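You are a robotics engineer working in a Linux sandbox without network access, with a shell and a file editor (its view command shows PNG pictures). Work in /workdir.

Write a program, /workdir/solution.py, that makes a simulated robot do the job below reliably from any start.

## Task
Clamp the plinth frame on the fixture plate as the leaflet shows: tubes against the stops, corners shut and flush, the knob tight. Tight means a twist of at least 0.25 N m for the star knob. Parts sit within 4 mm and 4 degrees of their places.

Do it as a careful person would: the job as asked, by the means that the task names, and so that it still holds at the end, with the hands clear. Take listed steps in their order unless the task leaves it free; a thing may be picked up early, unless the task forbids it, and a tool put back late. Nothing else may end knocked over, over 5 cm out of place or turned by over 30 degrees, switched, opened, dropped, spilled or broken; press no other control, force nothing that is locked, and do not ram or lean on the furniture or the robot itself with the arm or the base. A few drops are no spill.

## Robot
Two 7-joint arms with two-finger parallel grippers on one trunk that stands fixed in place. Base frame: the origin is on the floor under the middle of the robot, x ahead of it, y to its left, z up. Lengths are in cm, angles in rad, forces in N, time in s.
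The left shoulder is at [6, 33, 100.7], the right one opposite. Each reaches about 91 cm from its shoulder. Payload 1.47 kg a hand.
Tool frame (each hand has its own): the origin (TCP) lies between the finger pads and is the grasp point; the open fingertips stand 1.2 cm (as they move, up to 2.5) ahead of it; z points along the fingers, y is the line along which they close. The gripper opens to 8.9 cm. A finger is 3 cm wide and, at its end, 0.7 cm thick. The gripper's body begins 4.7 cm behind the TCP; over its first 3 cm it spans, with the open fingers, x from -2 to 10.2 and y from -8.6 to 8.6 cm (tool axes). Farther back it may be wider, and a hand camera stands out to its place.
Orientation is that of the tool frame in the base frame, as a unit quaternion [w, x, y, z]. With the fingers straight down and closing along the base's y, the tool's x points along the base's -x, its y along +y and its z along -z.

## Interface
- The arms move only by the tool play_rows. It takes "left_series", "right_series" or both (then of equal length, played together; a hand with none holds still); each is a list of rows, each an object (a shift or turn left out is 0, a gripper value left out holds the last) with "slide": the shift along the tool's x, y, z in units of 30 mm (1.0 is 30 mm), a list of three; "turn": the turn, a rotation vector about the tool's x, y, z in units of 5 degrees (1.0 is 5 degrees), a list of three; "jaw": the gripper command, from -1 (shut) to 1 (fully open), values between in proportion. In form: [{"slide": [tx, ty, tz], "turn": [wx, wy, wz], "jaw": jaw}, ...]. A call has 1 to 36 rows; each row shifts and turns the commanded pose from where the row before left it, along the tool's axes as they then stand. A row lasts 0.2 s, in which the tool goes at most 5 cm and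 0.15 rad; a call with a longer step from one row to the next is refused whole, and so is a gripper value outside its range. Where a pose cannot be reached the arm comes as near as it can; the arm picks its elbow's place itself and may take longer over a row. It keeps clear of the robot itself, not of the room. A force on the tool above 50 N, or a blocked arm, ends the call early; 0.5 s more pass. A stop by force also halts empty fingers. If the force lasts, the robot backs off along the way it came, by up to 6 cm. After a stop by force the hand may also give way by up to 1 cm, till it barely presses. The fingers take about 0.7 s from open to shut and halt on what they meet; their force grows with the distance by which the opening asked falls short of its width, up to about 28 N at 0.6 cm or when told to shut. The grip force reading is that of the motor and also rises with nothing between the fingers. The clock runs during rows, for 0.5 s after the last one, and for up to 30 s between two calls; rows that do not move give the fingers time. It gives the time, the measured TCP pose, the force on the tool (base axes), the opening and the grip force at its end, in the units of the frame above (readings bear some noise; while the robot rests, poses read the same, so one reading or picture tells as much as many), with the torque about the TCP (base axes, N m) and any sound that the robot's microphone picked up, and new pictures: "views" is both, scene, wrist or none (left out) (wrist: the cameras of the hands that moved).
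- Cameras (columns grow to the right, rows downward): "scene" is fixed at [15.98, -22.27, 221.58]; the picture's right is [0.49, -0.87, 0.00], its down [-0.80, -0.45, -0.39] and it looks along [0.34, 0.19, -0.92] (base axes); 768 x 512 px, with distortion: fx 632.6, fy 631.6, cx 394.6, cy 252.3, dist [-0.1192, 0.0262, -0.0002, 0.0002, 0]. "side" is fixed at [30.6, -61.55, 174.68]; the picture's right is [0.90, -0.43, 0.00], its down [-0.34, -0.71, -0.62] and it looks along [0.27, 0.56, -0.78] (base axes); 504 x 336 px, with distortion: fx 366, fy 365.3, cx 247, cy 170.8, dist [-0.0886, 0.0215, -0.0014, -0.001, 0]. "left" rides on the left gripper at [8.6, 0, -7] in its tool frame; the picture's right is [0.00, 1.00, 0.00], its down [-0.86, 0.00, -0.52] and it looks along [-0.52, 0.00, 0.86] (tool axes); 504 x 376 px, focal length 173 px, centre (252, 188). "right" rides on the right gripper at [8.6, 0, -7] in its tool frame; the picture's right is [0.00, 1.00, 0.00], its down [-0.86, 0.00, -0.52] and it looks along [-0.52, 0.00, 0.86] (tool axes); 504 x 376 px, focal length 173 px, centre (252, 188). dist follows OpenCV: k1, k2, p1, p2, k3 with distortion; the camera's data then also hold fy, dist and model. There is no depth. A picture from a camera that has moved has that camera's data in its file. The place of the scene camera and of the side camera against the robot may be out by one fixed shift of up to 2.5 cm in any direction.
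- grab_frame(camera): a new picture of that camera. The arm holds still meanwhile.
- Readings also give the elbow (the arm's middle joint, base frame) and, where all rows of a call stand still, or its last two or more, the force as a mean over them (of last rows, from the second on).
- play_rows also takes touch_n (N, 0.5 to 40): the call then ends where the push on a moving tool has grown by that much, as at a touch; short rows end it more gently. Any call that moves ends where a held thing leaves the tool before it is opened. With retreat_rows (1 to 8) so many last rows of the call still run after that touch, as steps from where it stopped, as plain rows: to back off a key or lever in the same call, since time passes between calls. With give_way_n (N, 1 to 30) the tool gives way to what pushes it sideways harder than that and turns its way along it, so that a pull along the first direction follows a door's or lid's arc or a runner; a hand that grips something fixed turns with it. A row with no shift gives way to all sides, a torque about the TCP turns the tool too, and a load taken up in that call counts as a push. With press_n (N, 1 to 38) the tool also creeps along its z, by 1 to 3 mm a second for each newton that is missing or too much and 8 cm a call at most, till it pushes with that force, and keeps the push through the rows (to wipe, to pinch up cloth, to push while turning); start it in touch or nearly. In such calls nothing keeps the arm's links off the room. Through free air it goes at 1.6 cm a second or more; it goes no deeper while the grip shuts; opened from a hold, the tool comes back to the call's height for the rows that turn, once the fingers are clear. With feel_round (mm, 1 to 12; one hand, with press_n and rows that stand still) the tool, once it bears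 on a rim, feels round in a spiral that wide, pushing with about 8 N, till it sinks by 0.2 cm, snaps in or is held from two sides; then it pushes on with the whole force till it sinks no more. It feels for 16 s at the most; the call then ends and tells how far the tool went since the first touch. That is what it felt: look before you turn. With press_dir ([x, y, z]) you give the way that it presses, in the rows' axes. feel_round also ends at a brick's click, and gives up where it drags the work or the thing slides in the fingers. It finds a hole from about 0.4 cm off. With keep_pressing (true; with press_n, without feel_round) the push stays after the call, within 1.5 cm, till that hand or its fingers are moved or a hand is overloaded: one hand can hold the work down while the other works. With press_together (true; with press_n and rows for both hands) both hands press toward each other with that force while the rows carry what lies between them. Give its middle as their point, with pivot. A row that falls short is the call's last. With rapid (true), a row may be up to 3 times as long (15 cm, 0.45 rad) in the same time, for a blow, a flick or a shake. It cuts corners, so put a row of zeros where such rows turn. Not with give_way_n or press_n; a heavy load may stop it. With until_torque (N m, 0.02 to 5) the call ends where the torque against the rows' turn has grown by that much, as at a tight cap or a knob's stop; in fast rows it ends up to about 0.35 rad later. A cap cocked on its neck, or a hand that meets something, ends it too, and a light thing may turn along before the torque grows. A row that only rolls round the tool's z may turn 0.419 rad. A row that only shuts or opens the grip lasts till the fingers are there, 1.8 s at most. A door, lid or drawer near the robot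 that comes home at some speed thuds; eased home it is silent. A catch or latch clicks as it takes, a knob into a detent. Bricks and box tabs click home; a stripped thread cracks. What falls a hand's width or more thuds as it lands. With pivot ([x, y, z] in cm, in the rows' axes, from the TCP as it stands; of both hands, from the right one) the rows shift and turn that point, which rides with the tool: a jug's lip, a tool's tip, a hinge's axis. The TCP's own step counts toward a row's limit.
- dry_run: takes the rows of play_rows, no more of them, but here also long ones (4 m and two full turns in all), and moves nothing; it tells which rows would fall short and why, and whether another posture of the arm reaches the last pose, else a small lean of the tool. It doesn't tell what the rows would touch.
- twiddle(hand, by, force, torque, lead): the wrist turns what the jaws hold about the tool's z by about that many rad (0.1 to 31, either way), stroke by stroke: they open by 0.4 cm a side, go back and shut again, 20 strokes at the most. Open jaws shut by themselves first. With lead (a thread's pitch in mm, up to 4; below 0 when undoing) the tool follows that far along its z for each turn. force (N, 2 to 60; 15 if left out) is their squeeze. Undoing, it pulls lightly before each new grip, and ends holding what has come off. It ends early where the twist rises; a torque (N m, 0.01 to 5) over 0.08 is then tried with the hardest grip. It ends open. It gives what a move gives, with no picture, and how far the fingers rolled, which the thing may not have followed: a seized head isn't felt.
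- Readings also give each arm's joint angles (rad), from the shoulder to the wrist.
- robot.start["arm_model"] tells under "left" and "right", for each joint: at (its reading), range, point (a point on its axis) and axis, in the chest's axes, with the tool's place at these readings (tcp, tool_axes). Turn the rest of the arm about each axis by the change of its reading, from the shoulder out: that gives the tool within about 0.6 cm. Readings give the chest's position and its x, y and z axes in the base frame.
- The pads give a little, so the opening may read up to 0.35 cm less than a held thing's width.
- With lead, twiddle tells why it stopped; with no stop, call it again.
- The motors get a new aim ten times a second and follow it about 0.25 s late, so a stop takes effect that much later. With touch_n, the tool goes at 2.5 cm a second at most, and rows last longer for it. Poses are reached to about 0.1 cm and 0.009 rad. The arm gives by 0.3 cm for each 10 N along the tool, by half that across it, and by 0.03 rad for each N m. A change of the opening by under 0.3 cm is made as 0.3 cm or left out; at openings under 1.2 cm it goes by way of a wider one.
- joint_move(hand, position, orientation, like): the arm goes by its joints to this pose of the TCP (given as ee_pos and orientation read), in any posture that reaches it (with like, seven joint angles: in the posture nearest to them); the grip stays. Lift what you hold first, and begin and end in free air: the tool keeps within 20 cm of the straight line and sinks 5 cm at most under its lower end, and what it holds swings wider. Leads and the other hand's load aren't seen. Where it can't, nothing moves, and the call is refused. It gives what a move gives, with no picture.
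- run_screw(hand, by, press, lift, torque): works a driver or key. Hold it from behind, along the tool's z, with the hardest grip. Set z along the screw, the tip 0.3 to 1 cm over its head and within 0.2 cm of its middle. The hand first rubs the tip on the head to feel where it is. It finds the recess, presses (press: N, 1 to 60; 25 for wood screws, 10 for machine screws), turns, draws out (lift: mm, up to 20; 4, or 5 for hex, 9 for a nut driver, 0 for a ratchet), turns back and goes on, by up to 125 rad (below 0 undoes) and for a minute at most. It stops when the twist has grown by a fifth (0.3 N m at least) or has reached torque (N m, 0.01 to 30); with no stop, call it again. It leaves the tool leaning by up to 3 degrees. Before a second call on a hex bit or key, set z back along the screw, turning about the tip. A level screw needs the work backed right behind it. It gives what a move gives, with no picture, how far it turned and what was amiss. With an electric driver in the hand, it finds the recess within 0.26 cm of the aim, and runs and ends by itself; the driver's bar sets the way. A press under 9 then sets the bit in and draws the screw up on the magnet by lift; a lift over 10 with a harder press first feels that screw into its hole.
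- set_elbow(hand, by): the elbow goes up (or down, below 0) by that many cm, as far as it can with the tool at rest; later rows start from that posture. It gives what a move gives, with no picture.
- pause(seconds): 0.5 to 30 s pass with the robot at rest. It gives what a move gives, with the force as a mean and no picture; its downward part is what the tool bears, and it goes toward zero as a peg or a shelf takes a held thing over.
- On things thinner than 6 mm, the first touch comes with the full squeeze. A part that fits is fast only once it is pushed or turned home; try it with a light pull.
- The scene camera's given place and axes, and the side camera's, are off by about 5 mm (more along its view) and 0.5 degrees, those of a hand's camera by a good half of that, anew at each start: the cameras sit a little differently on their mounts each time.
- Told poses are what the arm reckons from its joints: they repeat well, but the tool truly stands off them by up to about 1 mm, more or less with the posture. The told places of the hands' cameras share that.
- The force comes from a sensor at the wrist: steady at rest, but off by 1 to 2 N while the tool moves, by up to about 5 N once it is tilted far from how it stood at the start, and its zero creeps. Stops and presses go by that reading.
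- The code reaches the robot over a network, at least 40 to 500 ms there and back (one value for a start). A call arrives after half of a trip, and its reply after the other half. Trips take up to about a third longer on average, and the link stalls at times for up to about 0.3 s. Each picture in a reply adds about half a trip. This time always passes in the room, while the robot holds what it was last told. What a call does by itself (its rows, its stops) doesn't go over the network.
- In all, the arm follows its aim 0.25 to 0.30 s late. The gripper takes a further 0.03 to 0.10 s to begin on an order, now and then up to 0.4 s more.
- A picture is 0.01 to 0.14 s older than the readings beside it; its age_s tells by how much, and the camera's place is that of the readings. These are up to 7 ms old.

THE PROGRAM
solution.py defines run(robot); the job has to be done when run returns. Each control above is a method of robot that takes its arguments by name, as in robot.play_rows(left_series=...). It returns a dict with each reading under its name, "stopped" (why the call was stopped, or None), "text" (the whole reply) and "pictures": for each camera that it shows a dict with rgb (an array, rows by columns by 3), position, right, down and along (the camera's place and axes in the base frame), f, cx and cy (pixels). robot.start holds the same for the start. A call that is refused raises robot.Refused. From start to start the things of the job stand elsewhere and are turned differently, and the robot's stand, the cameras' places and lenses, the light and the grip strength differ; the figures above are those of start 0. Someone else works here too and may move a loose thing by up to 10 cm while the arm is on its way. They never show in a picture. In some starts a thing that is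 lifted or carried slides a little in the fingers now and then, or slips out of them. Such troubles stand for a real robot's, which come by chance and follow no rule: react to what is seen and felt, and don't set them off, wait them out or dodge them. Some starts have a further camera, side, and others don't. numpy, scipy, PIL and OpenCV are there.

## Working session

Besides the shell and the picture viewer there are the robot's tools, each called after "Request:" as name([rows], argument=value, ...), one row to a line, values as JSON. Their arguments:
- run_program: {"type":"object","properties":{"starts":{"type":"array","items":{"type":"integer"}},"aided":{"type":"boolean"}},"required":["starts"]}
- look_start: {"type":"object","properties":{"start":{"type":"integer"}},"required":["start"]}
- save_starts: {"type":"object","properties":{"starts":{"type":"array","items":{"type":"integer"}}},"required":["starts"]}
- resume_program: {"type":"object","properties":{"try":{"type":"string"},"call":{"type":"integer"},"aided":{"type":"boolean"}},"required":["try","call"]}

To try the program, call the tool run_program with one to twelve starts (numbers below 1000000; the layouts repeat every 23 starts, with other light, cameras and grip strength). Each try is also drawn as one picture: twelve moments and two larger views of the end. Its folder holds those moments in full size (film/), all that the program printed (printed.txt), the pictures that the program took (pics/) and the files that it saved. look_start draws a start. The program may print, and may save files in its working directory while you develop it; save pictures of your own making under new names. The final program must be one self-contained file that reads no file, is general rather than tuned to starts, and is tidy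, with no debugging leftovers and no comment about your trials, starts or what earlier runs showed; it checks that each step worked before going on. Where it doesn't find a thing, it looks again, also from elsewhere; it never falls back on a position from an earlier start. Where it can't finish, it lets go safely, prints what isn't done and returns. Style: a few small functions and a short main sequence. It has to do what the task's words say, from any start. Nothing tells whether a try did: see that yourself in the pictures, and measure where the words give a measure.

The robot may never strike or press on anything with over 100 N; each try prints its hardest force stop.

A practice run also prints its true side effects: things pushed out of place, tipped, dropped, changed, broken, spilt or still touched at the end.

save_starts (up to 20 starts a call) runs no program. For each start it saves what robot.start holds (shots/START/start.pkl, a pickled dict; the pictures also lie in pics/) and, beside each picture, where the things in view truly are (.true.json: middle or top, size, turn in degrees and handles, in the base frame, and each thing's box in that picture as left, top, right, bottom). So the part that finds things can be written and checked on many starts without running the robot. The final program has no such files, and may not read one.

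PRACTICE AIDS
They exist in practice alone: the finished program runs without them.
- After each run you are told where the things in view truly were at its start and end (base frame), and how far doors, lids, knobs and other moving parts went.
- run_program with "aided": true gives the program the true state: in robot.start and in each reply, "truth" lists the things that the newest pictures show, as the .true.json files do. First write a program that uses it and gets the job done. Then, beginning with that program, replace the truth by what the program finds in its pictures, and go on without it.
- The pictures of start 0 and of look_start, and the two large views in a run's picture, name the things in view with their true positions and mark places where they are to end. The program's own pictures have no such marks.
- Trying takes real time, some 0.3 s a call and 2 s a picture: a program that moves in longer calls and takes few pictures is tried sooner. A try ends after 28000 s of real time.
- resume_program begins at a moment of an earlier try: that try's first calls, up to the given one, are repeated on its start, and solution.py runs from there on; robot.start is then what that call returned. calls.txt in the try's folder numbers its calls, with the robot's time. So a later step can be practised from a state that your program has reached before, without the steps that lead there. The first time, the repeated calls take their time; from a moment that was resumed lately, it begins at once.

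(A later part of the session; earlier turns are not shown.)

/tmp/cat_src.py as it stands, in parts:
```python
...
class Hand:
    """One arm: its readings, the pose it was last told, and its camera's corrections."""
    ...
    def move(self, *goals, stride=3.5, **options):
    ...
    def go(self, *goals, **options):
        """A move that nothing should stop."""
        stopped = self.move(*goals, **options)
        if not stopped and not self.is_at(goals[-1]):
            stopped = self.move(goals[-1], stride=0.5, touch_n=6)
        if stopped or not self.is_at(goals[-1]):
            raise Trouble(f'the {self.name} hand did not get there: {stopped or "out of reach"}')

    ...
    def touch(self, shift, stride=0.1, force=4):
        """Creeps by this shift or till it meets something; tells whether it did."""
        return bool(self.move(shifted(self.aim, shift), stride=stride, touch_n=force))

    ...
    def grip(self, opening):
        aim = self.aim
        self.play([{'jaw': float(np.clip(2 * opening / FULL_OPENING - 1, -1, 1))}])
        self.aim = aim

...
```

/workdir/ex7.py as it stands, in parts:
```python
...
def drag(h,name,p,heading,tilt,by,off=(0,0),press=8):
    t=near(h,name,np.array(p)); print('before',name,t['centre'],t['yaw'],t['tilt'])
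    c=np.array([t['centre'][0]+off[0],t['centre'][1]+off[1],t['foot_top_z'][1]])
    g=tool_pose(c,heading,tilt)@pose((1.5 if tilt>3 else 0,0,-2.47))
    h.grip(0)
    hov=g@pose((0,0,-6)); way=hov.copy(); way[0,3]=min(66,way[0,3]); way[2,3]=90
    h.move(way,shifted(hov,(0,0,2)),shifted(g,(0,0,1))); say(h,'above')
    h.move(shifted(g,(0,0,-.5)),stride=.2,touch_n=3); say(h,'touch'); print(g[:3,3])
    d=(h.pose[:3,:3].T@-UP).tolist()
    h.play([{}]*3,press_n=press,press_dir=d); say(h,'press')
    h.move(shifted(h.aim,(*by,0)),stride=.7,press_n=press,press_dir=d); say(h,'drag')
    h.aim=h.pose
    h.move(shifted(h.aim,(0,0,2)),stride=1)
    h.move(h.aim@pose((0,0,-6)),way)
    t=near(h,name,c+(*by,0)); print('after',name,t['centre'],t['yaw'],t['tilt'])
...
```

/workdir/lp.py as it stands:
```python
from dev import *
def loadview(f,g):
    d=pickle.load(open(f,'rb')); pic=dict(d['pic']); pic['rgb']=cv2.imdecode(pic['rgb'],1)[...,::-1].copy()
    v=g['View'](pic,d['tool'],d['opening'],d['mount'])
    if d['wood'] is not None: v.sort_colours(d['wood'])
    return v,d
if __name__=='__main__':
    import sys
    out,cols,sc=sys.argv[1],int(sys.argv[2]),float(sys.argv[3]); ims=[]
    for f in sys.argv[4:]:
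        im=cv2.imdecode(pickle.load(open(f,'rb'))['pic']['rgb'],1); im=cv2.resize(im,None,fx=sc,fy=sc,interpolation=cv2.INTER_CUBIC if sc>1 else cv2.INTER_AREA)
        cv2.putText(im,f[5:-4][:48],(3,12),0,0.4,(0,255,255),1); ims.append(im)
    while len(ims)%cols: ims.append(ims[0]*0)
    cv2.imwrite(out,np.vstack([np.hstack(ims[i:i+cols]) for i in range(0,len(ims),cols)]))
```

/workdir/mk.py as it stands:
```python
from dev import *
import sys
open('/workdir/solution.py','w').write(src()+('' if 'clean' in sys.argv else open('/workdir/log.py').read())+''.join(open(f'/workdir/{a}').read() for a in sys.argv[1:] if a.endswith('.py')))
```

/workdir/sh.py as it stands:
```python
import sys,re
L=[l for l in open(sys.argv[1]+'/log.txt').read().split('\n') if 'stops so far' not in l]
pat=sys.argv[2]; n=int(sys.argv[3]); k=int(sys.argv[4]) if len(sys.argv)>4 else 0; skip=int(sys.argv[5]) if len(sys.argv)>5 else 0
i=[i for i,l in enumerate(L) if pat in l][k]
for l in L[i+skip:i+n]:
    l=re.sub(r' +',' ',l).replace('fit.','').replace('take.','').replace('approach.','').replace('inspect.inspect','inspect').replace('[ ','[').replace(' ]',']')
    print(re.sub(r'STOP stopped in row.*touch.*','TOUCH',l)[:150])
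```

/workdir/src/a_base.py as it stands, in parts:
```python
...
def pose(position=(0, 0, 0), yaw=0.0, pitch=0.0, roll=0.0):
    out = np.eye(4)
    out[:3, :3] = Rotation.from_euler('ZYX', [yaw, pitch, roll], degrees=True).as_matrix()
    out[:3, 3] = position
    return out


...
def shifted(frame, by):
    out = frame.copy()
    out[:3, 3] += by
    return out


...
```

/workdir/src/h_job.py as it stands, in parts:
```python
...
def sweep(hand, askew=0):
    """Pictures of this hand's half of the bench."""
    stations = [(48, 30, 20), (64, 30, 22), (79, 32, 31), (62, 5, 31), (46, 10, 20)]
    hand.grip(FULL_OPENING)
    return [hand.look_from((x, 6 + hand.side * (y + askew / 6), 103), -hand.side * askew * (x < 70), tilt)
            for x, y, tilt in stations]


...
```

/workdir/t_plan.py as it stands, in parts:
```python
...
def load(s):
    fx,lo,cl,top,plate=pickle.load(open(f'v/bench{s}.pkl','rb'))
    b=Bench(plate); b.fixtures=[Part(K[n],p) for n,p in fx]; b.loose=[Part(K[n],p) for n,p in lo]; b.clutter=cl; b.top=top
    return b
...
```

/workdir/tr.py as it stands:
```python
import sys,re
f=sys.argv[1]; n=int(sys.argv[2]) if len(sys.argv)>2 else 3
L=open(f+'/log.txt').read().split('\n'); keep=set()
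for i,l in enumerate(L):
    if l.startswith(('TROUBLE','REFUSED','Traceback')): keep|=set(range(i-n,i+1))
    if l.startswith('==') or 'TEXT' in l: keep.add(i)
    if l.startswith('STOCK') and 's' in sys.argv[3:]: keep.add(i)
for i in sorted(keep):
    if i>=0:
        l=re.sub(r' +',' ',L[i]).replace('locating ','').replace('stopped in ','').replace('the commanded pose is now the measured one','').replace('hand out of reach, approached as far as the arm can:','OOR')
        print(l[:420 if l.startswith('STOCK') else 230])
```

Request:
run_program(starts=[23,24,25,26,27,28], aided=true)

```text
start 23: the program ran to its end; ended at 565 s after 282 calls; force stops 0; side effects: jig bar was dropped, not set down; jig short was dropped, not set down; jig long was dropped, not set down; picture: runs/016_start23/film.png
truly, at the start (base frame, cm): locating stop middle [61.4, -11.2, 76.5], turned 46.0 degrees; locating stop middle [72.0, -22.8, 76.9], turned -95.0 degrees; locating stop middle [65.9, -27.9, 76.9], turned -95.0 degrees; locating stop middle [84.1, -29.3, 76.5], turned 5.0 degrees; long tube middle [56.8, 27.3, 75.0], turned 5.0 degrees; short tube middle [57.0, 40.8, 75.0], turned -171.0 degrees; short tube middle [83.6, 33.7, 75.0], turned -162.0 degrees; long tube middle [59.7, 35.3, 75.0], turned -5.0 degrees; clamp bar middle [63.1, -34.0, 74.6], turned 88.0 degrees; star knob middle [54.1, -14.8, 75.3], turned 35.0 degrees
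truly, at the end (base frame, cm): locating stop middle [64.0, 18.5, 78.5], turned 160.0 degrees; locating stop middle [69.0, 13.5, 78.5], turned -80.0 degrees; locating stop middle [69.0, -1.5, 78.5], turned -65.0 degrees; locating stop middle [64.0, -6.5, 78.5], turned 36.0 degrees; long tube middle [53.7, 24.9, 77.9], turned -97.0 degrees; short tube middle [60.5, 14.6, 79.0], turned -161.0 degrees; short tube middle [83.6, 33.7, 75.0], turned -162.0 degrees; long tube middle [66.8, 6.0, 79.0], turned -90.0 degrees; clamp bar middle [62.4, -12.8, 74.6], turned 84.0 degrees; star knob middle [53.0, 0.1, 79.3], turned 65.0 degrees; ball handle middle [61.5, 47.0, 76.5], turned -90.0 degrees; push cap middle [55.5, 47.5, 74.8], turned -90.0 degrees; angle stop middle [68.5, 46.0, 76.5], turned -90.0 degrees; bending lever middle [60.7, 53.5, 76.2], turned 0.0 degrees; tall stop middle [73.5, 46.0, 77.3], turned -90.0 degrees; short stop rack middle [71.0, 46.0, 75.0], turned -90.0 degrees
Not done

start 24: the program ran to its end; ended at 364 s after 188 calls; force stops 0; side effects: none; picture: runs/016_start24/film.png
truly, at the start (base frame, cm): locating stop middle [69.1, -21.0, 76.9], turned -90.0 degrees; locating stop middle [61.5, -14.7, 76.5], turned -34.0 degrees; locating stop middle [69.1, -26.6, 76.9], turned -90.0 degrees; locating stop middle [80.9, -26.6, 76.5], turned 33.0 degrees; long tube middle [60.9, 25.8, 75.0], turned -6.0 degrees; short tube middle [54.5, 37.7, 75.0], turned 8.0 degrees; short tube middle [82.1, 33.7, 75.0], turned -127.0 degrees; long tube middle [64.9, 33.2, 75.0], turned -2.0 degrees; clamp bar middle [43.8, -11.5, 74.6], turned 3.0 degrees; star knob middle [51.9, -11.1, 75.3], turned 61.0 degrees; square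 stop rack middle [71.9, -23.8, 75.2], turned -90.0 degrees
truly, at the end (base frame, cm): locating stop middle [66.3, -0.9, 80.5], turned -71.0 degrees; locating stop middle [61.5, -14.7, 76.5], turned -34.0 degrees; locating stop middle [69.1, -26.7, 76.9], turned -89.0 degrees; locating stop middle [74.6, 8.6, 75.2], turned -167.0 degrees; long tube middle [63.5, 11.2, 79.0], turned 95.0 degrees; short tube middle [67.8, 14.9, 79.0], turned -95.0 degrees; short tube middle [82.1, 33.7, 75.0], turned -127.0 degrees; long tube middle [64.9, 33.2, 75.0], turned -2.0 degrees; clamp bar middle [56.8, 3.8, 80.2], turned 180.0 degrees; star knob middle [51.9, -11.1, 75.3], turned 61.0 degrees; leaflet middle [85.8, 6.4, 87.3], turned -90.0 degrees; square stop rack middle [71.9, -23.9, 75.2], turned -89.0 degrees; angle stop middle [68.5, 46.0, 76.5], turned -90.0 degrees; ball handle middle [61.5, 47.0, 76.5], turned -90.0 degrees; tall stop middle [73.5, 46.0, 77.3], turned -90.0 degrees; short stop rack middle [71.0, 46.0, 75.0], turned -90.0 degrees
Traceback (most recent call last):
ValueError: matmul: Input operand 0 does not have enough dimensions (has 0, gufunc core with signature (n?,k),(k,m?)->(n?,m?) requires 1)

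start 25: the program ran to its end; ended at 620 s after 307 calls; force stops 0; side effects: none; picture: runs/016_start25/film.png
truly, at the start (base frame, cm): locating stop middle [68.1, -12.8, 76.5], turned 5.0 degrees; locating stop middle [81.7, -23.5, 75.3], turned -87.0 degrees; locating stop middle [59.4, -30.7, 76.5], turned -86.0 degrees; locating stop middle [85.8, -27.2, 76.5], turned 143.0 degrees; long tube middle [60.8, 27.3, 75.0], turned 174.0 degrees; short tube middle [42.6, 37.0, 75.0], turned 154.0 degrees; short tube middle [73.5, 38.3, 75.0], turned -22.0 degrees; long tube middle [65.0, 32.0, 75.0], turned 0.0 degrees; clamp bar middle [45.4, 0.6, 74.6], turned 111.0 degrees; star knob middle [60.7, -22.7, 75.3], turned -99.0 degrees; square stop rack middle [72.0, -23.5, 75.2], turned -90.0 degrees
truly, at the end (base frame, cm): locating stop middle [69.0, 13.5, 78.5], turned -32.0 degrees; locating stop middle [64.0, -6.5, 78.5], turned -97.0 degrees; locating stop middle [69.0, -1.5, 78.5], turned -54.0 degrees; locating stop middle [66.9, 18.2, 79.2], turned 92.0 degrees; long tube middle [60.2, 26.2, 77.6], turned 57.0 degrees; short tube middle [55.6, 24.6, 75.0], turned -43.0 degrees; short tube middle [73.5, 38.3, 75.0], turned -22.0 degrees; long tube middle [66.3, 5.7, 79.0], turned -87.0 degrees; clamp bar middle [45.4, 0.6, 74.6], turned 111.0 degrees; star knob middle [64.9, -21.6, 75.3], turned 167.0 degrees; ball handle middle [61.5, 47.0, 76.5], turned -90.0 degrees; push cap middle [55.5, 47.5, 74.8], turned -90.0 degrees; angle stop middle [68.5, 46.0, 76.5], turned -90.0 degrees; bending lever middle [60.7, 53.5, 76.2], turned 0.0 degrees; tall stop middle [73.5, 46.0, 77.3], turned -90.0 degrees; short stop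 rack middle [71.0, 46.0, 75.0], turned -90.0 degrees
TROUBLE the locating stop is no longer where it was
TROUBLE the locating stop is no longer where it was
Not done

start 26: the program ran to its end; ended at 730 s after 353 calls; force stops 0; side effects: none; picture: runs/016_start26/film.png
truly, at the start (base frame, cm): locating stop middle [69.2, -20.7, 76.9], turned -90.0 degrees; locating stop middle [73.0, -12.6, 76.5], turned 92.0 degrees; locating stop middle [69.2, -26.3, 76.9], turned -90.0 degrees; locating stop middle [80.2, -21.8, 76.5], turned -83.0 degrees; long tube middle [49.8, 26.1, 75.0], turned -176.0 degrees; short tube middle [54.7, 40.5, 75.0], turned -58.0 degrees; short tube middle [78.4, 39.5, 75.0], turned 175.0 degrees; long tube middle [66.4, 31.2, 75.0], turned 0.0 degrees; clamp bar middle [48.8, -19.6, 74.6], turned -163.0 degrees; star knob middle [56.9, -19.2, 75.3], turned -127.0 degrees; push cap middle [55.5, 47.5, 74.8], turned -90.0 degrees; ball handle middle [61.5, 47.0, 76.5], turned -90.0 degrees
truly, at the end (base frame, cm): 
TROUBLE the long tube is no longer where it was
Not done

start 27: the program ran to its end; ended at 496 s after 225 calls; force stops 0; side effects: none; picture: runs/016_start27/film.png
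truly, at the start (base frame, cm): locating stop middle [69.2, -15.7, 76.9], turned -90.0 degrees; locating stop middle [85.2, -21.7, 76.5], turned -52.0 degrees; locating stop middle [69.2, -21.3, 76.9], turned -90.0 degrees; locating stop middle [73.6, -29.1, 75.2], turned -1.0 degrees; long tube middle [56.0, 28.9, 75.0], turned 171.0 degrees; short tube middle [65.1, 44.7, 75.0], turned 10.0 degrees; short tube middle [84.4, 45.1, 75.0], turned -82.0 degrees; long tube middle [66.6, 37.7, 75.0], turned -3.0 degrees; clamp bar middle [53.1, -16.8, 74.6], turned 151.0 degrees; star knob middle [61.5, -12.8, 75.3], turned 72.0 degrees; square stop rack middle [72.0, -18.5, 75.2], turned -90.0 degrees
truly, at the end (base frame, cm): locating stop middle [69.2, -15.7, 76.9], turned -90.0 degrees; locating stop middle [85.2, -21.7, 76.5], turned -52.0 degrees; locating stop middle [77.0, -3.7, 76.4], turned -167.0 degrees; locating stop middle [62.1, -0.5, 79.2], turned 73.0 degrees; long tube middle [55.9, 28.7, 75.0], turned 170.0 degrees; short tube middle [65.7, 29.5, 75.4], turned -12.0 degrees; short tube middle [84.4, 45.1, 75.0], turned -82.0 degrees; long tube middle [65.7, 35.1, 75.0], turned -22.0 degrees; clamp bar middle [62.1, 5.4, 79.2], turned -141.0 degrees; star knob middle [62.3, -12.9, 75.3], turned 83.0 degrees; ball handle middle [61.5, 52.0, 76.5], turned -90.0 degrees; push cap middle [55.5, 52.5, 74.8], turned -90.0 degrees; angle stop middle [68.5, 51.0, 76.5], turned -90.0 degrees; tall stop middle [73.5, 51.0, 77.3], turned -90.0 degrees; short stop rack middle [71.0, 51.0, 75.0], turned -90.0 degrees; bending lever middle [60.7, 58.5, 76.2], turned 0.0 degrees
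Not done

start 28: the program ran to its end; ended at 1211 s after 584 calls; force stops 1, the hardest at 50 N; side effects: none; picture: runs/016_start28/film.png
truly, at the start (base frame, cm): locating stop middle [69.2, -20.7, 76.9], turned -90.0 degrees; locating stop middle [69.1, -11.4, 76.5], turned -22.0 degrees; locating stop middle [69.2, -26.3, 76.9], turned -90.0 degrees; locating stop middle [82.8, -32.2, 76.5], turned 129.0 degrees; long tube middle [62.8, 24.0, 75.0], turned 6.0 degrees; short tube middle [48.5, 38.6, 75.0], turned -16.0 degrees; short tube middle [90.6, 36.5, 75.0], turned 38.0 degrees; long tube middle [64.4, 31.1, 75.0], turned 4.0 degrees; clamp bar middle [55.1, -25.9, 74.6], turned 25.0 degrees; star knob middle [45.4, -13.8, 75.3], turned 20.0 degrees; push cap middle [55.5, 47.5, 74.8], turned -90.0 degrees; ball handle middle [61.5, 47.0, 76.5], turned -90.0 degrees
truly, at the end (base frame, cm): locating stop middle [69.0, 13.5, 78.5], turned -71.0 degrees; locating stop middle [64.0, -6.5, 78.5], turned -78.0 degrees; locating stop middle [69.0, -1.5, 78.5], turned -9.0 degrees; locating stop middle [65.4, 18.4, 78.4], turned -152.0 degrees; long tube middle [39.9, 13.2, 75.0], turned 104.0 degrees; short tube middle [57.0, 10.8, 79.0], turned 15.0 degrees; short tube middle [90.6, 36.5, 75.0], turned 38.0 degrees; long tube middle [66.6, 1.7, 79.0], turned -90.0 degrees; clamp bar middle [61.2, 17.4, 79.2], turned -95.0 degrees; star knob middle [56.2, 31.2, 75.3], turned -34.0 degrees; ball handle middle [61.5, 47.0, 76.5], turned -90.0 degrees; push cap middle [55.5, 47.5, 74.8], turned -90.0 degrees; angle stop middle [68.5, 46.0, 76.5], turned -90.0 degrees; leaflet middle [85.7, 5.4, 87.3], turned -89.0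 degrees; bending lever middle [60.7, 53.5, 76.2], turned 0.0 degrees; tall stop middle [73.5, 46.0, 77.3], turned -90.0 degrees
TROUBLE the short tube is no longer where it was
TROUBLE the left stop is not in its place
TROUBLE the left stop did not go home
TROUBLE the locating stop cannot be reached
TROUBLE the back tube came down on something
TROUBLE the back tube came down on something
TROUBLE the locating stop is no longer where it was
Traceback (most recent call last):
ValueError: matmul: Input operand 0 does not have enough dimensions (has 0, gufunc core with signature (n?,k),(k,m?)->(n?,m?) requires 1)
```

```bash
cd /workdir && grep -A14 Traceback runs/016_start24/log.txt | grep -v "^ *\^" | tail -7 | cut -c1-150; cat > scenes.py <<'E'
from lp import *
import re,os
def scenes(pat):
    """each survey: (name, files of the ten sweep views)"""
    for d in sorted(glob.glob(pat)):
        fs=sorted(glob.glob(d+'/*_survey.sweep.pkl'))
        for i in range(0,len(fs)-9,10): yield d[5:].replace('_start','/')+':'+os.path.basename(fs[i])[:3],fs[i:i+10]
def truths(ds):
    T={}
    for d in ds:
        for t in d['truth'] or []:
            key=[k for k in T if k[0]==t['name'] and np.linalg.norm(np.array(k[1])-t['centre'])<0.8]
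            T[key[0] if key else (t['name'],tuple(t['centre']))]=t
    return list(T.values())
if __name__=='__main__':
    import sys; seen=set()
    for n,fs in scenes(sys.argv[1]):
        T=truths([pickle.load(open(f,'rb')) for f in fs]); o=[]
        for t in T:
            if t['name'] in ('locating stop','long tube','short tube','clamp bar','star knob'):
                key=(n.split(':')[0],t['name'],tuple(np.round(t['centre'])))
                odd=t['tilt']>2 or (t['foot_top_z'][0]>74.5 and not (t['name']=='locating stop' and t['foot_top_z'][0]==76))
                if odd and key not in seen: o.append(f"{t['name'].split()[t['name'][0] in 'cs' and 'tube' not in t['name'] or 'stop' in t['name']]} {t['centre']} t{t['tilt']}".replace(', ',','))
                seen.add(key)
        print(n,' | '.join(o))
E
python3 scenes.py 'runs/016_*'
```

```text
    _H['move']=None; _drop(bench,move,part,step,rng); seen.append(part.kind); n+=1
                     ~~~~~^^^^^^^^^^^^^^^^^^^^^^^^^^
  File "solution.py", line 1442, in _drop
    take(bench,move,part)
    ~~~~^^^^^^^^^^^^^^^^^
  File "solution.py", line 1152, in take
    pick_up(move.hand, approach(bench, move, part), part, move.grasp)
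016/23:034 short [58.6,33.0,75.0] t90 | long [66.8,6.0,79.0] t0
016/23:049 long [57.5,27.1,75.0] t180 | knob [53.0,0.1,79.3] t180
016/23:064 short [60.5,14.6,79.0] t180
016/24:019 stop [66.6,4.7,80.5] t0 | long [63.2,22.8,78.7] t170
016/24:034 
016/24:049 stop [66.3,-0.9,80.5] t0 | stop [74.6,8.6,75.2] t90 | long [63.5,11.2,79.0] t180 | short [67.8,14.9,79.0] t0
016/25:026 stop [81.7,-23.5,75.3] t90
016/25:042 stop [45.6,-10.1,75.3] t90
016/25:067 stop [66.8,18.5,79.2] t91 | long [66.3,5.8,79.0] t0 | knob [64.9,-21.6,75.3] t180
016/26:034 long [63.7,5.9,79.0] t0 | bar [58.1,10.5,80.4] t96 | knob [58.3,-25.7,75.9] t90
016/26:049 long [50.6,24.2,75.0] t90
016/26:062 long [44.3,23.2,75.0] t90
016/26:077 
016/26:092 
016/27:019 
016/27:034 stop [77.0,-3.7,76.4] t123 | stop [62.1,-0.5,79.2] t91 | bar [62.1,5.4,79.2] t90
016/27:049 short [63.0,43.3,75.0] t90
016/27:064 short [65.7,29.5,75.4] t134 | long [65.7,35.1,75.0] t90
016/28:032 long [66.8,6.0,79.0] t0
016/28:047 stop [64.0,-6.1,78.8] t8 | stop [53.6,44.5,75.3] t90 | short [59.9,16.3,79.0] t0 | long [65.8,5.5,79.0] t0
016/28:064 stop [45.3,6.0,75.3] t90
016/28:078 short [59.6,15.4,79.0] t0
016/28:095 
016/28:108 
016/28:123 stop [64.9,17.3,78.3] t7 | long [41.1,13.7,75.0] t90 | short [57.2,10.5,79.0] t0 | long [66.6,1.8,79.0] t0 | stop [65.4,18.4,78.4] t1
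016/28:138 long [39.9,13.2,75.0] t90 | knob [56.2,31.2,75.3] t180
016/28:151 
```

```bash
cd /workdir && grep -B3 ValueError runs/016_start24/log.txt | cut -c1-120; python3 tr.py runs/016_start28 2 | cut -c1-170 | head -40; python3 sh.py runs/016_start23 "back tube cost" 32 0 9
```

```text
  File "solution.py", line 1125, in approach
    hand, tool = move.hand, move.start @ move.grasp.pose
                            ~~~~~~~~~~~^~~~~~~~~~~~~~~~~
ValueError: matmul: Input operand 0 does not have enough dimensions (has 0, gufunc core with signature (n?,k),(k,m?)->(n
== fit stop back right stop cost 0.2 right at [ 68.7 -26.2 79.5] [-0. 10. -0.] w2.5
 TEXT ['the right tool went since the first touch: [-0.09, -0.06, -1.92]']
== fit stop back left stop cost 1.5 right at [ 68.3 -21. 79.7] [15. 20. -0.] w2.5
 TEXT ['the right tool went since the first touch: [-0.07, 0.0, -0.09]']
== fit stop left stop cost 1.5 right at [ 81.5 -32.2 79.3] [-0. 20. -0.] w2.5
== fit stop right stop cost 0.7 right at [ 69. -11.8 78.9] [90. -0. 0.] w2.5
== fit long tube back tube cost 0.9 left at [64. 31.1 77.1] [ 4. 10. -0.] w2.0
== fit short tube left tube cost 0.6 left at [46.4 39.3 76.8] [-16. -0. -0.] w2.0
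 [283] l fit.take.approach.go [46.43 39.27 79.99] [-15.9 0.1 0. ] F[-0.5 -0.5 -0.1] w3.2
 SEEN sight short tube score 0.00 moved 0.52 err [5.64 2.91 0. ] -1.2 tilt 0
TROUBLE the short tube is no longer where it was
== fit short tube left tube cost 0.8 left at [41.8 36.6 76.8] [-17. -0. -0.] w2.0
== mend short tube left tube cost 0.0 left at [59.6 16.3 80.9] [-0. -0. -0.] w2.0
 [399] l inspect.inspect.travel [59.95 16.26 88.84] [ 0. 0.1 -0.3] F[ 0.2 0.4 -0.4] w3.24
 [400] l inspect.inspect.grip [59.95 16.26 88.83] [ 0. 0.1 -0.3] F[ 0. 0.5 -0.4] w8.88
TROUBLE the left stop is not in its place
== set_aside stop cost 10.4 left at [54.5 44.9 76.8] [51. -0. -0.] w5.3
== fit stop left stop cost 6.1 left at [44.9 3.9 77.4] [-124. -33. -0.] w2.5
 [545] l fit.thread [61.81 19.52 82.59] [-17.8 57.5 -1.2] F[ 1.1 -4.5 5. ] w2.53
 TEXT ['the left tool went since the first touch: [-0.18, 0.52, -0.05]']
TROUBLE the left stop did not go home
== fit stop left stop cost 5.7 left at [45.3 3.7 77.2] [-89. -33. -0.] w2.5
 TEXT ['the left tool went since the first touch: [-0.02, -0.06, -1.26]']
 [666] l inspect.inspect.grip [62.11 18.94 88.92] [-14.1 58.8 -0.8] F[ 0. -0.5 -0.6] w8.88
 INSPECT left stop score 0.71 error 0.10 off [-0.03 -0.1 ] 0.0 | err [-0.03 -0.1 0. ] 0.0 tilt 0
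TROUBLE the stop cannot be reached
== drag long tube cost 5.3 left at [62.8 24.1 78.5] [-45. -0. -0.] w0.0
== fit long tube back tube cost 1.6 left at [60.7 26.5 77.2] [ 7. 20. -0.] w2.0
 [774] l fit.go [66.2 6.95 84.42] [-89.6 20.2 -0.4] F[ 0. -0.4 -2.3] w2.0
 [777] l fit.lay_tube.touch [66.27 6.93 83.22] [-89.5 19.9 -0.4] F[-0.3 -0.9 0.4] w2.0 STOP touch
TROUBLE the back tube came down on something
== fit long tube back tube cost 0.9 left at [45.1 30.2 77.1] [-0. 10. -0.] w2.0
 [864] l fit.go [66.12 6.44 84.27] [-90.1 10.3 -0.1] F[ 0.4 -0.3 -2.4] w2.0
 [867] l fit.lay_tube.touch [66.18 6.48 83.06] [-90. 10.2 0. ] F[ 0. -0.5 -1.6] w2.0 STOP touch
TROUBLE the back tube came down on something
 TEXT ['heard: thud']
 [1133] l take.approach.go [67.01 46.06 82.54] [-15. 20.1 0.1] F[-0.1 0.1 0. ] w3.68
 SEEN sight stop score 0.32 moved 0.46 err [ 3.34 27.05 -1.9 ] 0.0 tilt 1
TROUBLE the stop is no longer where it was
 [1211] r [61. 6.14 88.06] [ 0.3 10.1 -0.3] F[-0.2 0.1 1. ] w3.96
 [242] l travel [66.37 6.34 86.24] [-89.6 10. -0.1] F[0.1 0.5 -2.4] w1.99
 [244] l go [66.29 6.34 84.19] [-89.6 10. -0.1] F[-0.3 0.5 -2.1] w1.99
 [250] l lay_tube.touch [66.34 6.4 81.04] [-89.6 10.1 -0.2] F[-0.2 0.5 -1.8] w1.99 STOP touch
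 [253] l lay_tube.push_home.touch [66.77 6.42 81.05] [-89.9 10. -0.1] F[-0.4 0.2 -2.2] w1.99 STOP touch
 [254] l let_go.grip [66.78 6.44 81.07] [-89.9 10. -0.1] F[-0.2 0.2 -0.1] w3.15
 [256] l let_go.go [66.8 6.46 86.1] [-89.9 9.9 -0.2] F[0. 0.3 -0.3] w3.15
 [258] l inspect.travel [66.79 6.39 88.97] [-89.9 10. -0.1] F[-0.2 0.3 -0.3] w3.15
 [259] l inspect.grip [66.79 6.37 88.96] [-89.9 10. -0.1] F[-0.3 0.3 -0.3] w8.87
 INSPECT back tube score 0.93 error 0.06 off [-0.04 -0.] 0.1 | err [-0.09 -0. 0.] 0.1 tilt 0
 [266] l grip [50.76 5.83 90.54] [0.1 30.9 0.1] F[-0.3 -0.1 0.2] w3.19
 [269] l travel [57.08 27.15 83.96] [4.9 10. -0.2] F[-0.2 0.4 0.2] w3.19
 SEEN sight long tube score 0.91 moved 0.05 err [0.03 -0.1 0.] -0.6 tilt 0
 [270] l go [57.59 27.25 80.26] [5. 10.1 -0.2] F[-0.3 0.2 -0.1] w3.19
 SEEN sight long tube score 0.89 moved 0.05 err [-0.02 -0.11 0.] -0.5 tilt 0
 [273] l pick_up [57.54 27.19 76.98] [4.9 10.1 -0.2] F[-0.3 0. -0.1] w3.19
 [274] l pick_up.grip [57.53 27.28 77.] [4.8 10.1 -0.1] F[0. 0.2 0.3] w1.99
 [275] l go [57.5 27.22 79.98] [4.9 10.1 -0.2] F[-0.1 0.1 -1.9] w1.99
 [278] l [57.41 24.29 88.97] [-7.9 10.1 -0.1] F[-0.3 0.2 -0.1] w3.44 heard: thud
 TEXT ['heard: thud']
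DROPPED long tube [57.55 27.23 89.]
 [281] l grip [57.41 24.29 88.96] [-7.9 10.1 -0.1] F[-0.4 0.2 -0.1] w3.15
 [284] l travel [54.9 40.43 83.82] [8.9 -0.2 0.1] F[-0.2 0.1 -0.3] w3.15
 SEEN sight short tube score 0.79 moved 0.05 err [0.04 -0.03 0.] -0.1 tilt 0
```

```bash
cd /workdir && python3 sh.py runs/016_start28 "left tube cost 0.8" 32 0 7
```

```text
 [354] l pick_up.grip [41.79 36.73 76.83] [-16.6 0. -0.1] F[0.2 -0.3 -0.3] w2.0
 [356] l go [41.77 36.73 79.78] [-16.6 -0.1 -0.1] F[-0.2 -0.1 -0.8] w2.0
 [360] l travel [59.57 15.79 85.96] [-0.2 -0.1 -0.] F[0. -0.5 -1.1] w2.0
 [361] l go [59.54 15.76 84.02] [-0.2 -0.1 -0.] F[-0.2 -0.1 -1.2] w2.0
 [366] l lay_tube.touch [59.64 15.77 80.81] [-0.2 -0.1 -0.] F[-0.6 0.3 0.7] w2.0 STOP touch
 [370] l lay_tube.push_home.touch [59.53 16.3 80.81] [-0.3 -0.1 -0.] F[-0.9 -1.5 0.] w2.0 STOP touch
 [372] l lay_tube.push_home.go [59.58 16.23 80.83] [-0.3 -0.1 -0.] F[-0.5 0.1 2.] w2.0
 [373] l let_go.grip [59.59 16.21 80.72] [-0.2 -0.1 -0.] F[-0.4 0.3 0.4] w3.24
 [374] l let_go.go [59.52 16.21 85.67] [-0.2 -0. 0.] F[-0.5 0. -0.2] w3.24
 [376] l inspect.travel [59.55 16.17 88.98] [-0.2 -0.1 -0.] F[-0.6 -0.3 0.2] w3.24
 [377] l inspect.grip [59.55 16.17 88.96] [-0.2 -0.1 -0.] F[-0.3 0. 0.4] w8.88
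 INSPECT left tube score 0.94 error 0.47 off [-0.46 -0.03] -0.3 | err [-0.06 0.02 0.] -0.3 tilt 0
== mend short tube left tube cost 0.0 left at [59.6 16.3 80.9] [-0. -0. -0.] w2.0
 [382] l mend.grip [50.84 6.08 90.57] [0.1 31. -0.] F[0.1 -0.2 -0.3] w3.15
 [385] l mend.travel [59.69 16.29 84.38] [0.2 0.2 0.1] F[-0.1 -0.1 0.5] w3.15
 [387] l mend.pick_up [59.67 16.32 80.76] [0.2 0. 0.2] F[-0.3 -0.6 0.] w3.15
 [388] l mend.pick_up.grip [59.66 16.05 80.93] [-0.1 0.1 0.1] F[-0.6 -0.4 1.2] w2.0 STOP the force on the tool passed its limit at 50 N (the readings 
 [391] l mend.touch [59.98 15.84 80.94] [-0.1 0.1 0.] F[0. 0.2 0.3] w2.0 STOP touch
 [394] l mend.push_home.touch [60.08 16.27 81.12] [-0.1 -0.1 0.1] F[0.4 -0.6 1.9] w2.0 STOP touch
 [394] l mend.push_home.go [60.04 16.28 81.05] [-0. 0.3 0.1] F[0.2 0.3 2.] w2.0
 [396] l mend.let_go.grip [59.97 16.28 80.87] [-0. 0.3 0.1] F[-0.1 -0.2 -0.1] w3.24
 [397] l mend.let_go.go [60. 16.28 85.92] [0. 0.2 -0.2] F[-0.4 0.5 0.1] w3.24
 [399] l inspect.travel [59.95 16.26 88.84] [0. 0.1 -0.3] F[0.2 0.4 -0.4] w3.24
 [400] l inspect.grip [59.95 16.26 88.83] [0. 0.1 -0.3] F[0. 0.5 -0.4] w8.88
TROUBLE the left stop is not in its place
```

```bash
cd /workdir && awk '$2>381 && $2<392' runs/016_start28/calls.txt | cut -c1-60; cat > ex9.py <<'E'

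def run(robot):
    h=Hand(robot,'left')
    def show(tag):
        r=robot.grab_frame(camera='left')
        print(tag,h.pose[:3,3].round(2),h.force,(h.reply['stopped'] or '')[27:75],[(t['name'][:5],t['centre'],t['tilt']) for t in r['truth'] if t['centre'][2]>77.5 and t['centre'][1]>4 and t['centre'][0]<70 and t['centre'][1]!=13.5])
    h.go(shifted(h.aim,(0,-0.35,0))); h.grip(0); show('grip')
    for f in (2,3,4,4,4,6,6,8,8,12,12,16,20):
        h.touch(np.array((0,0.9,0)),0.05,f); show(f)
        h.move(shifted(h.aim,(0,-0.3,0)))
E
python3 mk.py clean ex9.py
```

```text
184 382.1 s play_rows
185 384.7 s play_rows
186 387.0 s play_rows
187 388.1 s play_rows
188 390.6 s play_rows
```

Request:
resume_program(try="016_start28", call=186, aided=true)

```text
start 28: the program ran to its end; ended at 450 s after 42 calls; force stops 0; side effects: jig short is still touched; picture: runs/017_start28/film.png
truly, at the start (base frame, cm): locating stop middle [69.2, -20.7, 76.9], turned -90.0 degrees; locating stop middle [69.1, -11.4, 76.5], turned -22.0 degrees; locating stop middle [69.2, -26.3, 76.9], turned -90.0 degrees; locating stop middle [82.8, -32.2, 76.5], turned 129.0 degrees; long tube middle [62.8, 24.0, 75.0], turned 6.0 degrees; short tube middle [48.5, 38.6, 75.0], turned -16.0 degrees; short tube middle [90.6, 36.5, 75.0], turned 38.0 degrees; long tube middle [64.4, 31.1, 75.0], turned 4.0 degrees; clamp bar middle [55.1, -25.9, 74.6], turned 25.0 degrees; star knob middle [45.4, -13.8, 75.3], turned 20.0 degrees; push cap middle [55.5, 47.5, 74.8], turned -90.0 degrees; ball handle middle [61.5, 47.0, 76.5], turned -90.0 degrees
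truly, at the end (base frame, cm): locating stop middle [69.0, 13.5, 78.5], turned -76.0 degrees; locating stop middle [64.0, -6.5, 78.5], turned -82.0 degrees; locating stop middle [69.0, -1.5, 78.5], turned -59.0 degrees; locating stop middle [64.0, 18.5, 78.6], turned 170.0 degrees; long tube middle [62.8, 24.0, 75.0], turned 6.0 degrees; short tube middle [60.9, 17.2, 79.1], turned -18.0 degrees; short tube middle [90.6, 36.5, 75.0], turned 38.0 degrees; long tube middle [66.8, 6.0, 79.0], turned -90.0 degrees; clamp bar middle [55.1, -25.9, 74.6], turned 25.0 degrees; star knob middle [45.4, -13.8, 75.3], turned 20.0 degrees; leaflet middle [85.7, 5.4, 87.3], turned -89.0 degrees; ball handle middle [61.5, 47.0, 76.5], turned -90.0 degrees; angle stop middle [68.5, 46.0, 76.5], turned -90.0 degrees; push cap middle [55.5, 47.5, 74.8], turned -90.0 degrees; short stop rack middle [71.0, 46.0, 75.0], turned -90.0 degrees; tall stop middle [73.5, 46.0, 77.3], turned -90.0 degrees
grip [59.66 15.94 80.82] [ 0.2 -0.7 -0.2]  [('locat', [64.0, 18.5, 78.5], 0), ('short', [61.1, 16.0, 79.0], 0), ('long ', [66.8, 6.0, 79.0], 0)]
2 [59.71 16.27 80.82] [-0.4 -1.4 -0.1] d): the force on the tool changed by as much as  [('locat', [64.0, 18.5, 78.5], 0), ('short', [61.2, 16.3, 79.0], 0), ('long ', [66.8, 6.0, 79.0], 0)]
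3 [59.63 16.25 80.82] [-0.3 -1.2 -0.5] d): the force on the tool changed by as much as  [('locat', [64.0, 18.5, 78.5], 0), ('short', [61.1, 16.3, 79.0], 0), ('long ', [66.8, 6.0, 79.0], 0)]
4 [59.66 16.3  80.81] [ 0.6 -1.7 -0.1] d): the force on the tool changed by as much as  [('locat', [64.0, 18.5, 78.5], 0), ('short', [61.1, 16.3, 79.0], 0), ('long ', [66.8, 6.0, 79.0], 0)]
4 [59.64 16.29 80.82] [ 0.2 -1.3  0.2] d): the force on the tool changed by as much as  [('locat', [64.0, 18.5, 78.5], 0), ('short', [61.1, 16.3, 79.0], 0), ('long ', [66.8, 6.0, 79.0], 0)]
4 [59.66 16.3  80.81] [-0.6 -0.8  0.3] d): the force on the tool changed by as much as  [('locat', [64.0, 18.5, 78.5], 0), ('short', [61.1, 16.3, 79.0], 0), ('long ', [66.8, 6.0, 79.0], 0)]
6 [59.64 16.33 80.81] [-0.4 -1.4 -0.1] d): the force on the tool changed by as much as  [('locat', [64.0, 18.5, 78.5], 0), ('short', [61.1, 16.3, 79.0], 0), ('long ', [66.8, 6.0, 79.0], 0)]
6 [59.63 16.29 80.84] [-0.3 -1.9  0.1] d): the force on the tool changed by as much as  [('locat', [64.0, 18.5, 78.5], 0), ('short', [61.1, 16.3, 79.0], 0), ('long ', [66.8, 6.0, 79.0], 0)]
8 [59.61 16.36 80.89] [ 0.8 -7.8 -0.1]  [('locat', [64.0, 18.5, 78.5], 1), ('short', [61.1, 16.3, 79.1], 1), ('long ', [66.8, 6.0, 79.0], 0)]
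8 [59.56 16.47 80.9 ] [ -0.5 -12.2  -0.3]  [('locat', [64.0, 18.5, 78.5], 1), ('short', [61.0, 16.4, 79.1], 1), ('long ', [66.8, 6.0, 79.0], 0)]
12 [59.51 16.57 80.96] [ -1.4 -16.4  -0.4]  [('locat', [64.0, 18.5, 78.5], 2), ('short', [61.0, 16.5, 79.2], 2), ('long ', [66.8, 6.0, 79.0], 0)]
12 [59.44 16.91 81.02] [ -2.3 -19.8   0.4]  [('locat', [64.0, 18.5, 78.6], 3), ('short', [61.0, 16.7, 79.2], 3), ('long ', [66.8, 6.0, 79.0], 0)]
16 [59.39 17.38 80.95] [ -2.6 -21.1  -0.5]  [('locat', [64.0, 18.5, 78.6], 3), ('short', [61.0, 17.0, 79.2], 3), ('long ', [66.8, 6.0, 79.0], 0)]
20 [59.25 17.87 80.92] [ -5.8 -21.7   0.7]  [('locat', [64.0, 18.5, 78.6], 3), ('short', [60.9, 17.3, 79.1], 3), ('long ', [66.8, 6.0, 79.0], 0)]
```

```bash
cd /workdir && cat > ex9.py <<'E'

def run(robot):
    h=Hand(robot,'left'); base=h.aim
    def show(tag):
        r=robot.grab_frame(camera='left')
        print(tag,h.pose[:3,3].round(2),h.force,(h.reply['stopped'] or '')[27:75],[(t['name'][:5],t['centre'][:2],t['tilt']) for t in r['truth'] if t['centre'][2]>77.5 and t['centre'][1]>4 and t['centre'][0]<70 and t['centre'][1]!=13.5])
    for dy in (0,0,0.1,0.1,0.2,0.2,0.3,0.3,0.15,0.05):
        if dy: h.move(shifted(base,(0,dy,0)))
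        h.grip(0); show(dy)
        if h.reply['stopped']: return
        h.grip(3.2)
E
python3 mk.py clean ex9.py
```

```text
(no output)
```

Request:
resume_program(try="016_start28", call=186, aided=true)

```text
start 28: the program ran to its end; ended at 388 s after 2 calls; force stops 1, the hardest at 50 N; side effects: jig short is still touched; picture: runs/018_start28/film.png
truly, at the start (base frame, cm): locating stop middle [69.2, -20.7, 76.9], turned -90.0 degrees; locating stop middle [69.1, -11.4, 76.5], turned -22.0 degrees; locating stop middle [69.2, -26.3, 76.9], turned -90.0 degrees; locating stop middle [82.8, -32.2, 76.5], turned 129.0 degrees; long tube middle [62.8, 24.0, 75.0], turned 6.0 degrees; short tube middle [48.5, 38.6, 75.0], turned -16.0 degrees; short tube middle [90.6, 36.5, 75.0], turned 38.0 degrees; long tube middle [64.4, 31.1, 75.0], turned 4.0 degrees; clamp bar middle [55.1, -25.9, 74.6], turned 25.0 degrees; star knob middle [45.4, -13.8, 75.3], turned 20.0 degrees; push cap middle [55.5, 47.5, 74.8], turned -90.0 degrees; ball handle middle [61.5, 47.0, 76.5], turned -90.0 degrees
truly, at the end (base frame, cm): locating stop middle [69.0, 13.5, 78.5], turned -76.0 degrees; locating stop middle [64.0, -6.5, 78.5], turned -82.0 degrees; locating stop middle [69.0, -1.5, 78.5], turned -59.0 degrees; locating stop middle [64.0, 18.5, 78.5], turned 168.0 degrees; long tube middle [62.8, 24.0, 75.0], turned 6.0 degrees; short tube middle [61.3, 16.0, 79.0], turned 0.0 degrees; short tube middle [90.6, 36.5, 75.0], turned 38.0 degrees; long tube middle [66.8, 6.0, 79.0], turned -90.0 degrees; clamp bar middle [55.1, -25.9, 74.6], turned 25.0 degrees; star knob middle [45.4, -13.8, 75.3], turned 20.0 degrees;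 leaflet middle [85.7, 5.4, 87.3], turned -89.0 degrees; ball handle middle [61.5, 47.0, 76.5], turned -90.0 degrees; angle stop middle [68.5, 46.0, 76.5], turned -90.0 degrees; push cap middle [55.5, 47.5, 74.8], turned -90.0 degrees; short stop rack middle [71.0, 46.0, 75.0], turned -90.0 degrees; square stop rack middle [72.0, -23.6, 75.2], turned -90.0 degrees
0 [59.67 16.03 80.96] [-0.6 -0.4  1.2] ): the force on the tool passed its limit at 50  [('locat', [64.0, 18.5], 0), ('short', [61.3, 16.0], 0), ('long ', [66.8, 6.0], 0)]
```

```bash
cd /workdir && awk '$1>186 && $1<196' runs/016_start28/calls.txt | cut -c1-60 | tr '\n' ';'; ls runs/016_start28/film | head -20 | tr '\n' ' '; python3 lp.py v/m.png 2 1 $(ls runs/016_start28/*inspect.pkl | sed -n 6,9p)
```

```text
187 388.1 s play_rows;188 390.6 s play_rows;189 393.6 s play_rows;190 394.5 s play_rows;191 395.5 s play_rows;192 397.1 s play_rows;193 398.7 s play_rows;194 399.9 s play_rows;195 402.4 s play_rows;00_0s.png 01_41s.png 02_91s.png 03_131s.png 04_202s.png 05_282s.png 06_394s.png 07_552s.png 08_761s.png 09_897s.png 10_1051s.png 11_1211s.png 
```

View /workdir/v/m.png

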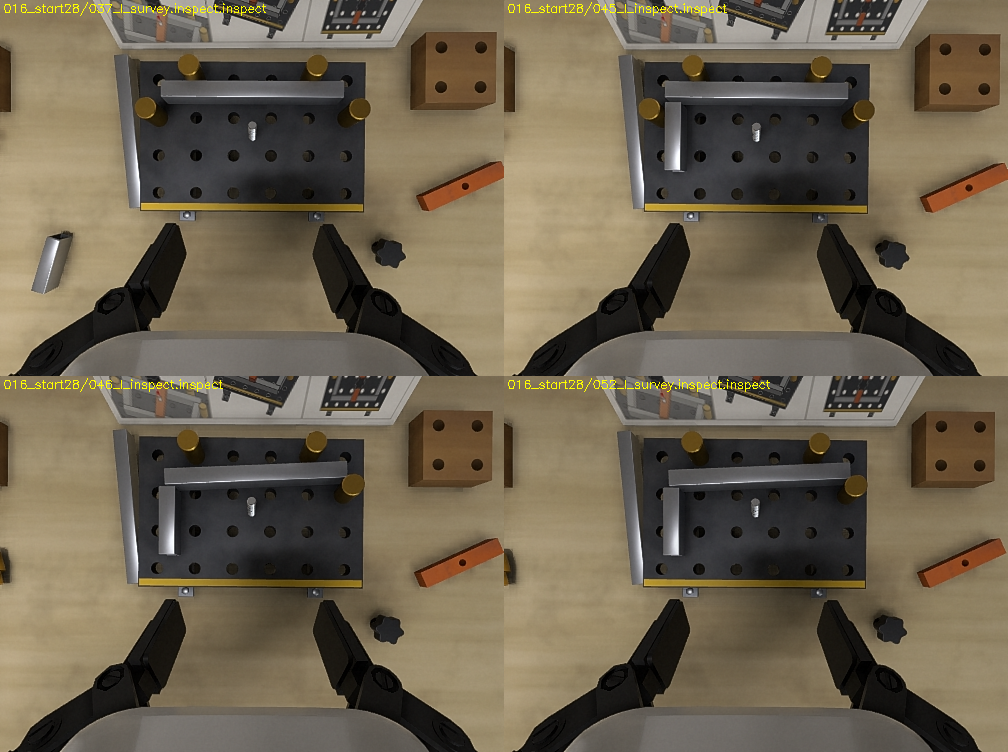

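```bash
cd /workdir && cat > ex9.py <<'E'

def run(robot):
    h=Hand(robot,'left')
    r=robot.grab_frame(camera='scene')
    print(h.pose[:3,3].round(2),h.force,h.reply['left_moment'],h.reply['text'][-300:],[(t['name'][:5],t['centre'],t['tilt']) for t in r['truth'] if 'stop' in t['name'] or 'tube' in t['name']])
E
python3 mk.py clean ex9.py
```

```text
(no output)
```

Request:
resume_program(try="016_start28", call=190, aided=true)

```text
start 28: the program ran to its end; ended at 395 s after 1 calls; force stops 1, the hardest at 50 N; side effects: jig short is still touched; picture: runs/019_start28/film.png
truly, at the start (base frame, cm): locating stop middle [69.2, -20.7, 76.9], turned -90.0 degrees; locating stop middle [69.1, -11.4, 76.5], turned -22.0 degrees; locating stop middle [69.2, -26.3, 76.9], turned -90.0 degrees; locating stop middle [82.8, -32.2, 76.5], turned 129.0 degrees; long tube middle [62.8, 24.0, 75.0], turned 6.0 degrees; short tube middle [48.5, 38.6, 75.0], turned -16.0 degrees; short tube middle [90.6, 36.5, 75.0], turned 38.0 degrees; long tube middle [64.4, 31.1, 75.0], turned 4.0 degrees; clamp bar middle [55.1, -25.9, 74.6], turned 25.0 degrees; star knob middle [45.4, -13.8, 75.3], turned 20.0 degrees; push cap middle [55.5, 47.5, 74.8], turned -90.0 degrees; ball handle middle [61.5, 47.0, 76.5], turned -90.0 degrees
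truly, at the end (base frame, cm): locating stop middle [69.0, 13.5, 78.5], turned -79.0 degrees; locating stop middle [64.0, -6.1, 78.8], turned -79.0 degrees; locating stop middle [69.0, -1.5, 78.5], turned -9.0 degrees; locating stop middle [61.6, 22.9, 78.0], turned 171.0 degrees; long tube middle [62.8, 24.0, 75.0], turned 6.0 degrees; short tube middle [59.9, 16.3, 79.1], turned 0.0 degrees; short tube middle [90.6, 36.5, 75.0], turned 38.0 degrees; long tube middle [65.8, 5.5, 79.0], turned -87.0 degrees; clamp bar middle [55.1, -25.9, 74.6], turned 25.0 degrees; star knob middle [45.4, -13.8, 75.3], turned 20.0 degrees; leaflet middle [85.7, 5.4, 87.3], turned -89.0 degrees; ball handle middle [61.5, 47.0, 76.5], turned -90.0 degrees; angle stop middle [68.5, 46.0, 76.5], turned -90.0 degrees; push cap middle [55.5, 47.5, 74.8], turned -90.0 degrees; short stop rack middle [71.0, 46.0, 75.0], turned -90.0 degrees; square stop rack middle [72.0, -23.6, 75.2], turned -90.0 degrees
[60.04 16.29 81.04] [0.2 0.3 2. ] [0.09, -0.2, 0.01] oint angles: [0.138, 0.134, -0.333, 1.878, 0.045, 1.14, -0.211]
right_elbow: [15.0, -33.5, 129.1]
left joints allow a turn about the tool's z of: [4.014, -3.316]
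chest position: [0.01, -0.02, 100.72]
chest axes: [[1.0, 0.0, 0.0], [0.0, 1.0, 0.0], [0.0, 0.0, 1.0]]
stops so far: 1, the hardest at 50 N [('locat', [69.0, 13.5, 78.5], 0), ('locat', [64.0, -6.1, 78.8], 9), ('locat', [69.0, -1.5, 78.5], 0), ('locat', [62.3, 22.5, 78.1], 113), ('long ', [62.8, 24.0, 75.0], 0), ('short', [59.9, 16.3, 79.1], 1), ('short', [90.6, 36.5, 75.0], 0), ('long ', [65.8, 5.5, 79.0], 0), ('angle', [68.5, 46.0, 76.5], 0), ('short', [71.0, 46.0, 75.0], 0), ('tall ', [73.5, 46.0, 77.3], 0)]
```

```bash
cd /workdir && cat > ex9.py <<'E'

def run(robot):
    h=Hand(robot,'left')
    def show():
        r=robot.grab_frame(camera='scene')
        print(h.pose[:3,3].round(2),h.force,h.reply['left_moment'],(h.reply['stopped'] or '')[27:60],[(t['centre'],t['tilt']) for t in r['truth'] if t['centre'][2]>77.6])
    show()
    for k in range(7):
        h.move(shifted(h.aim,(0,0.1,0)),stride=0.05); show()
E
python3 mk.py clean ex9.py
```

```text
(no output)
```

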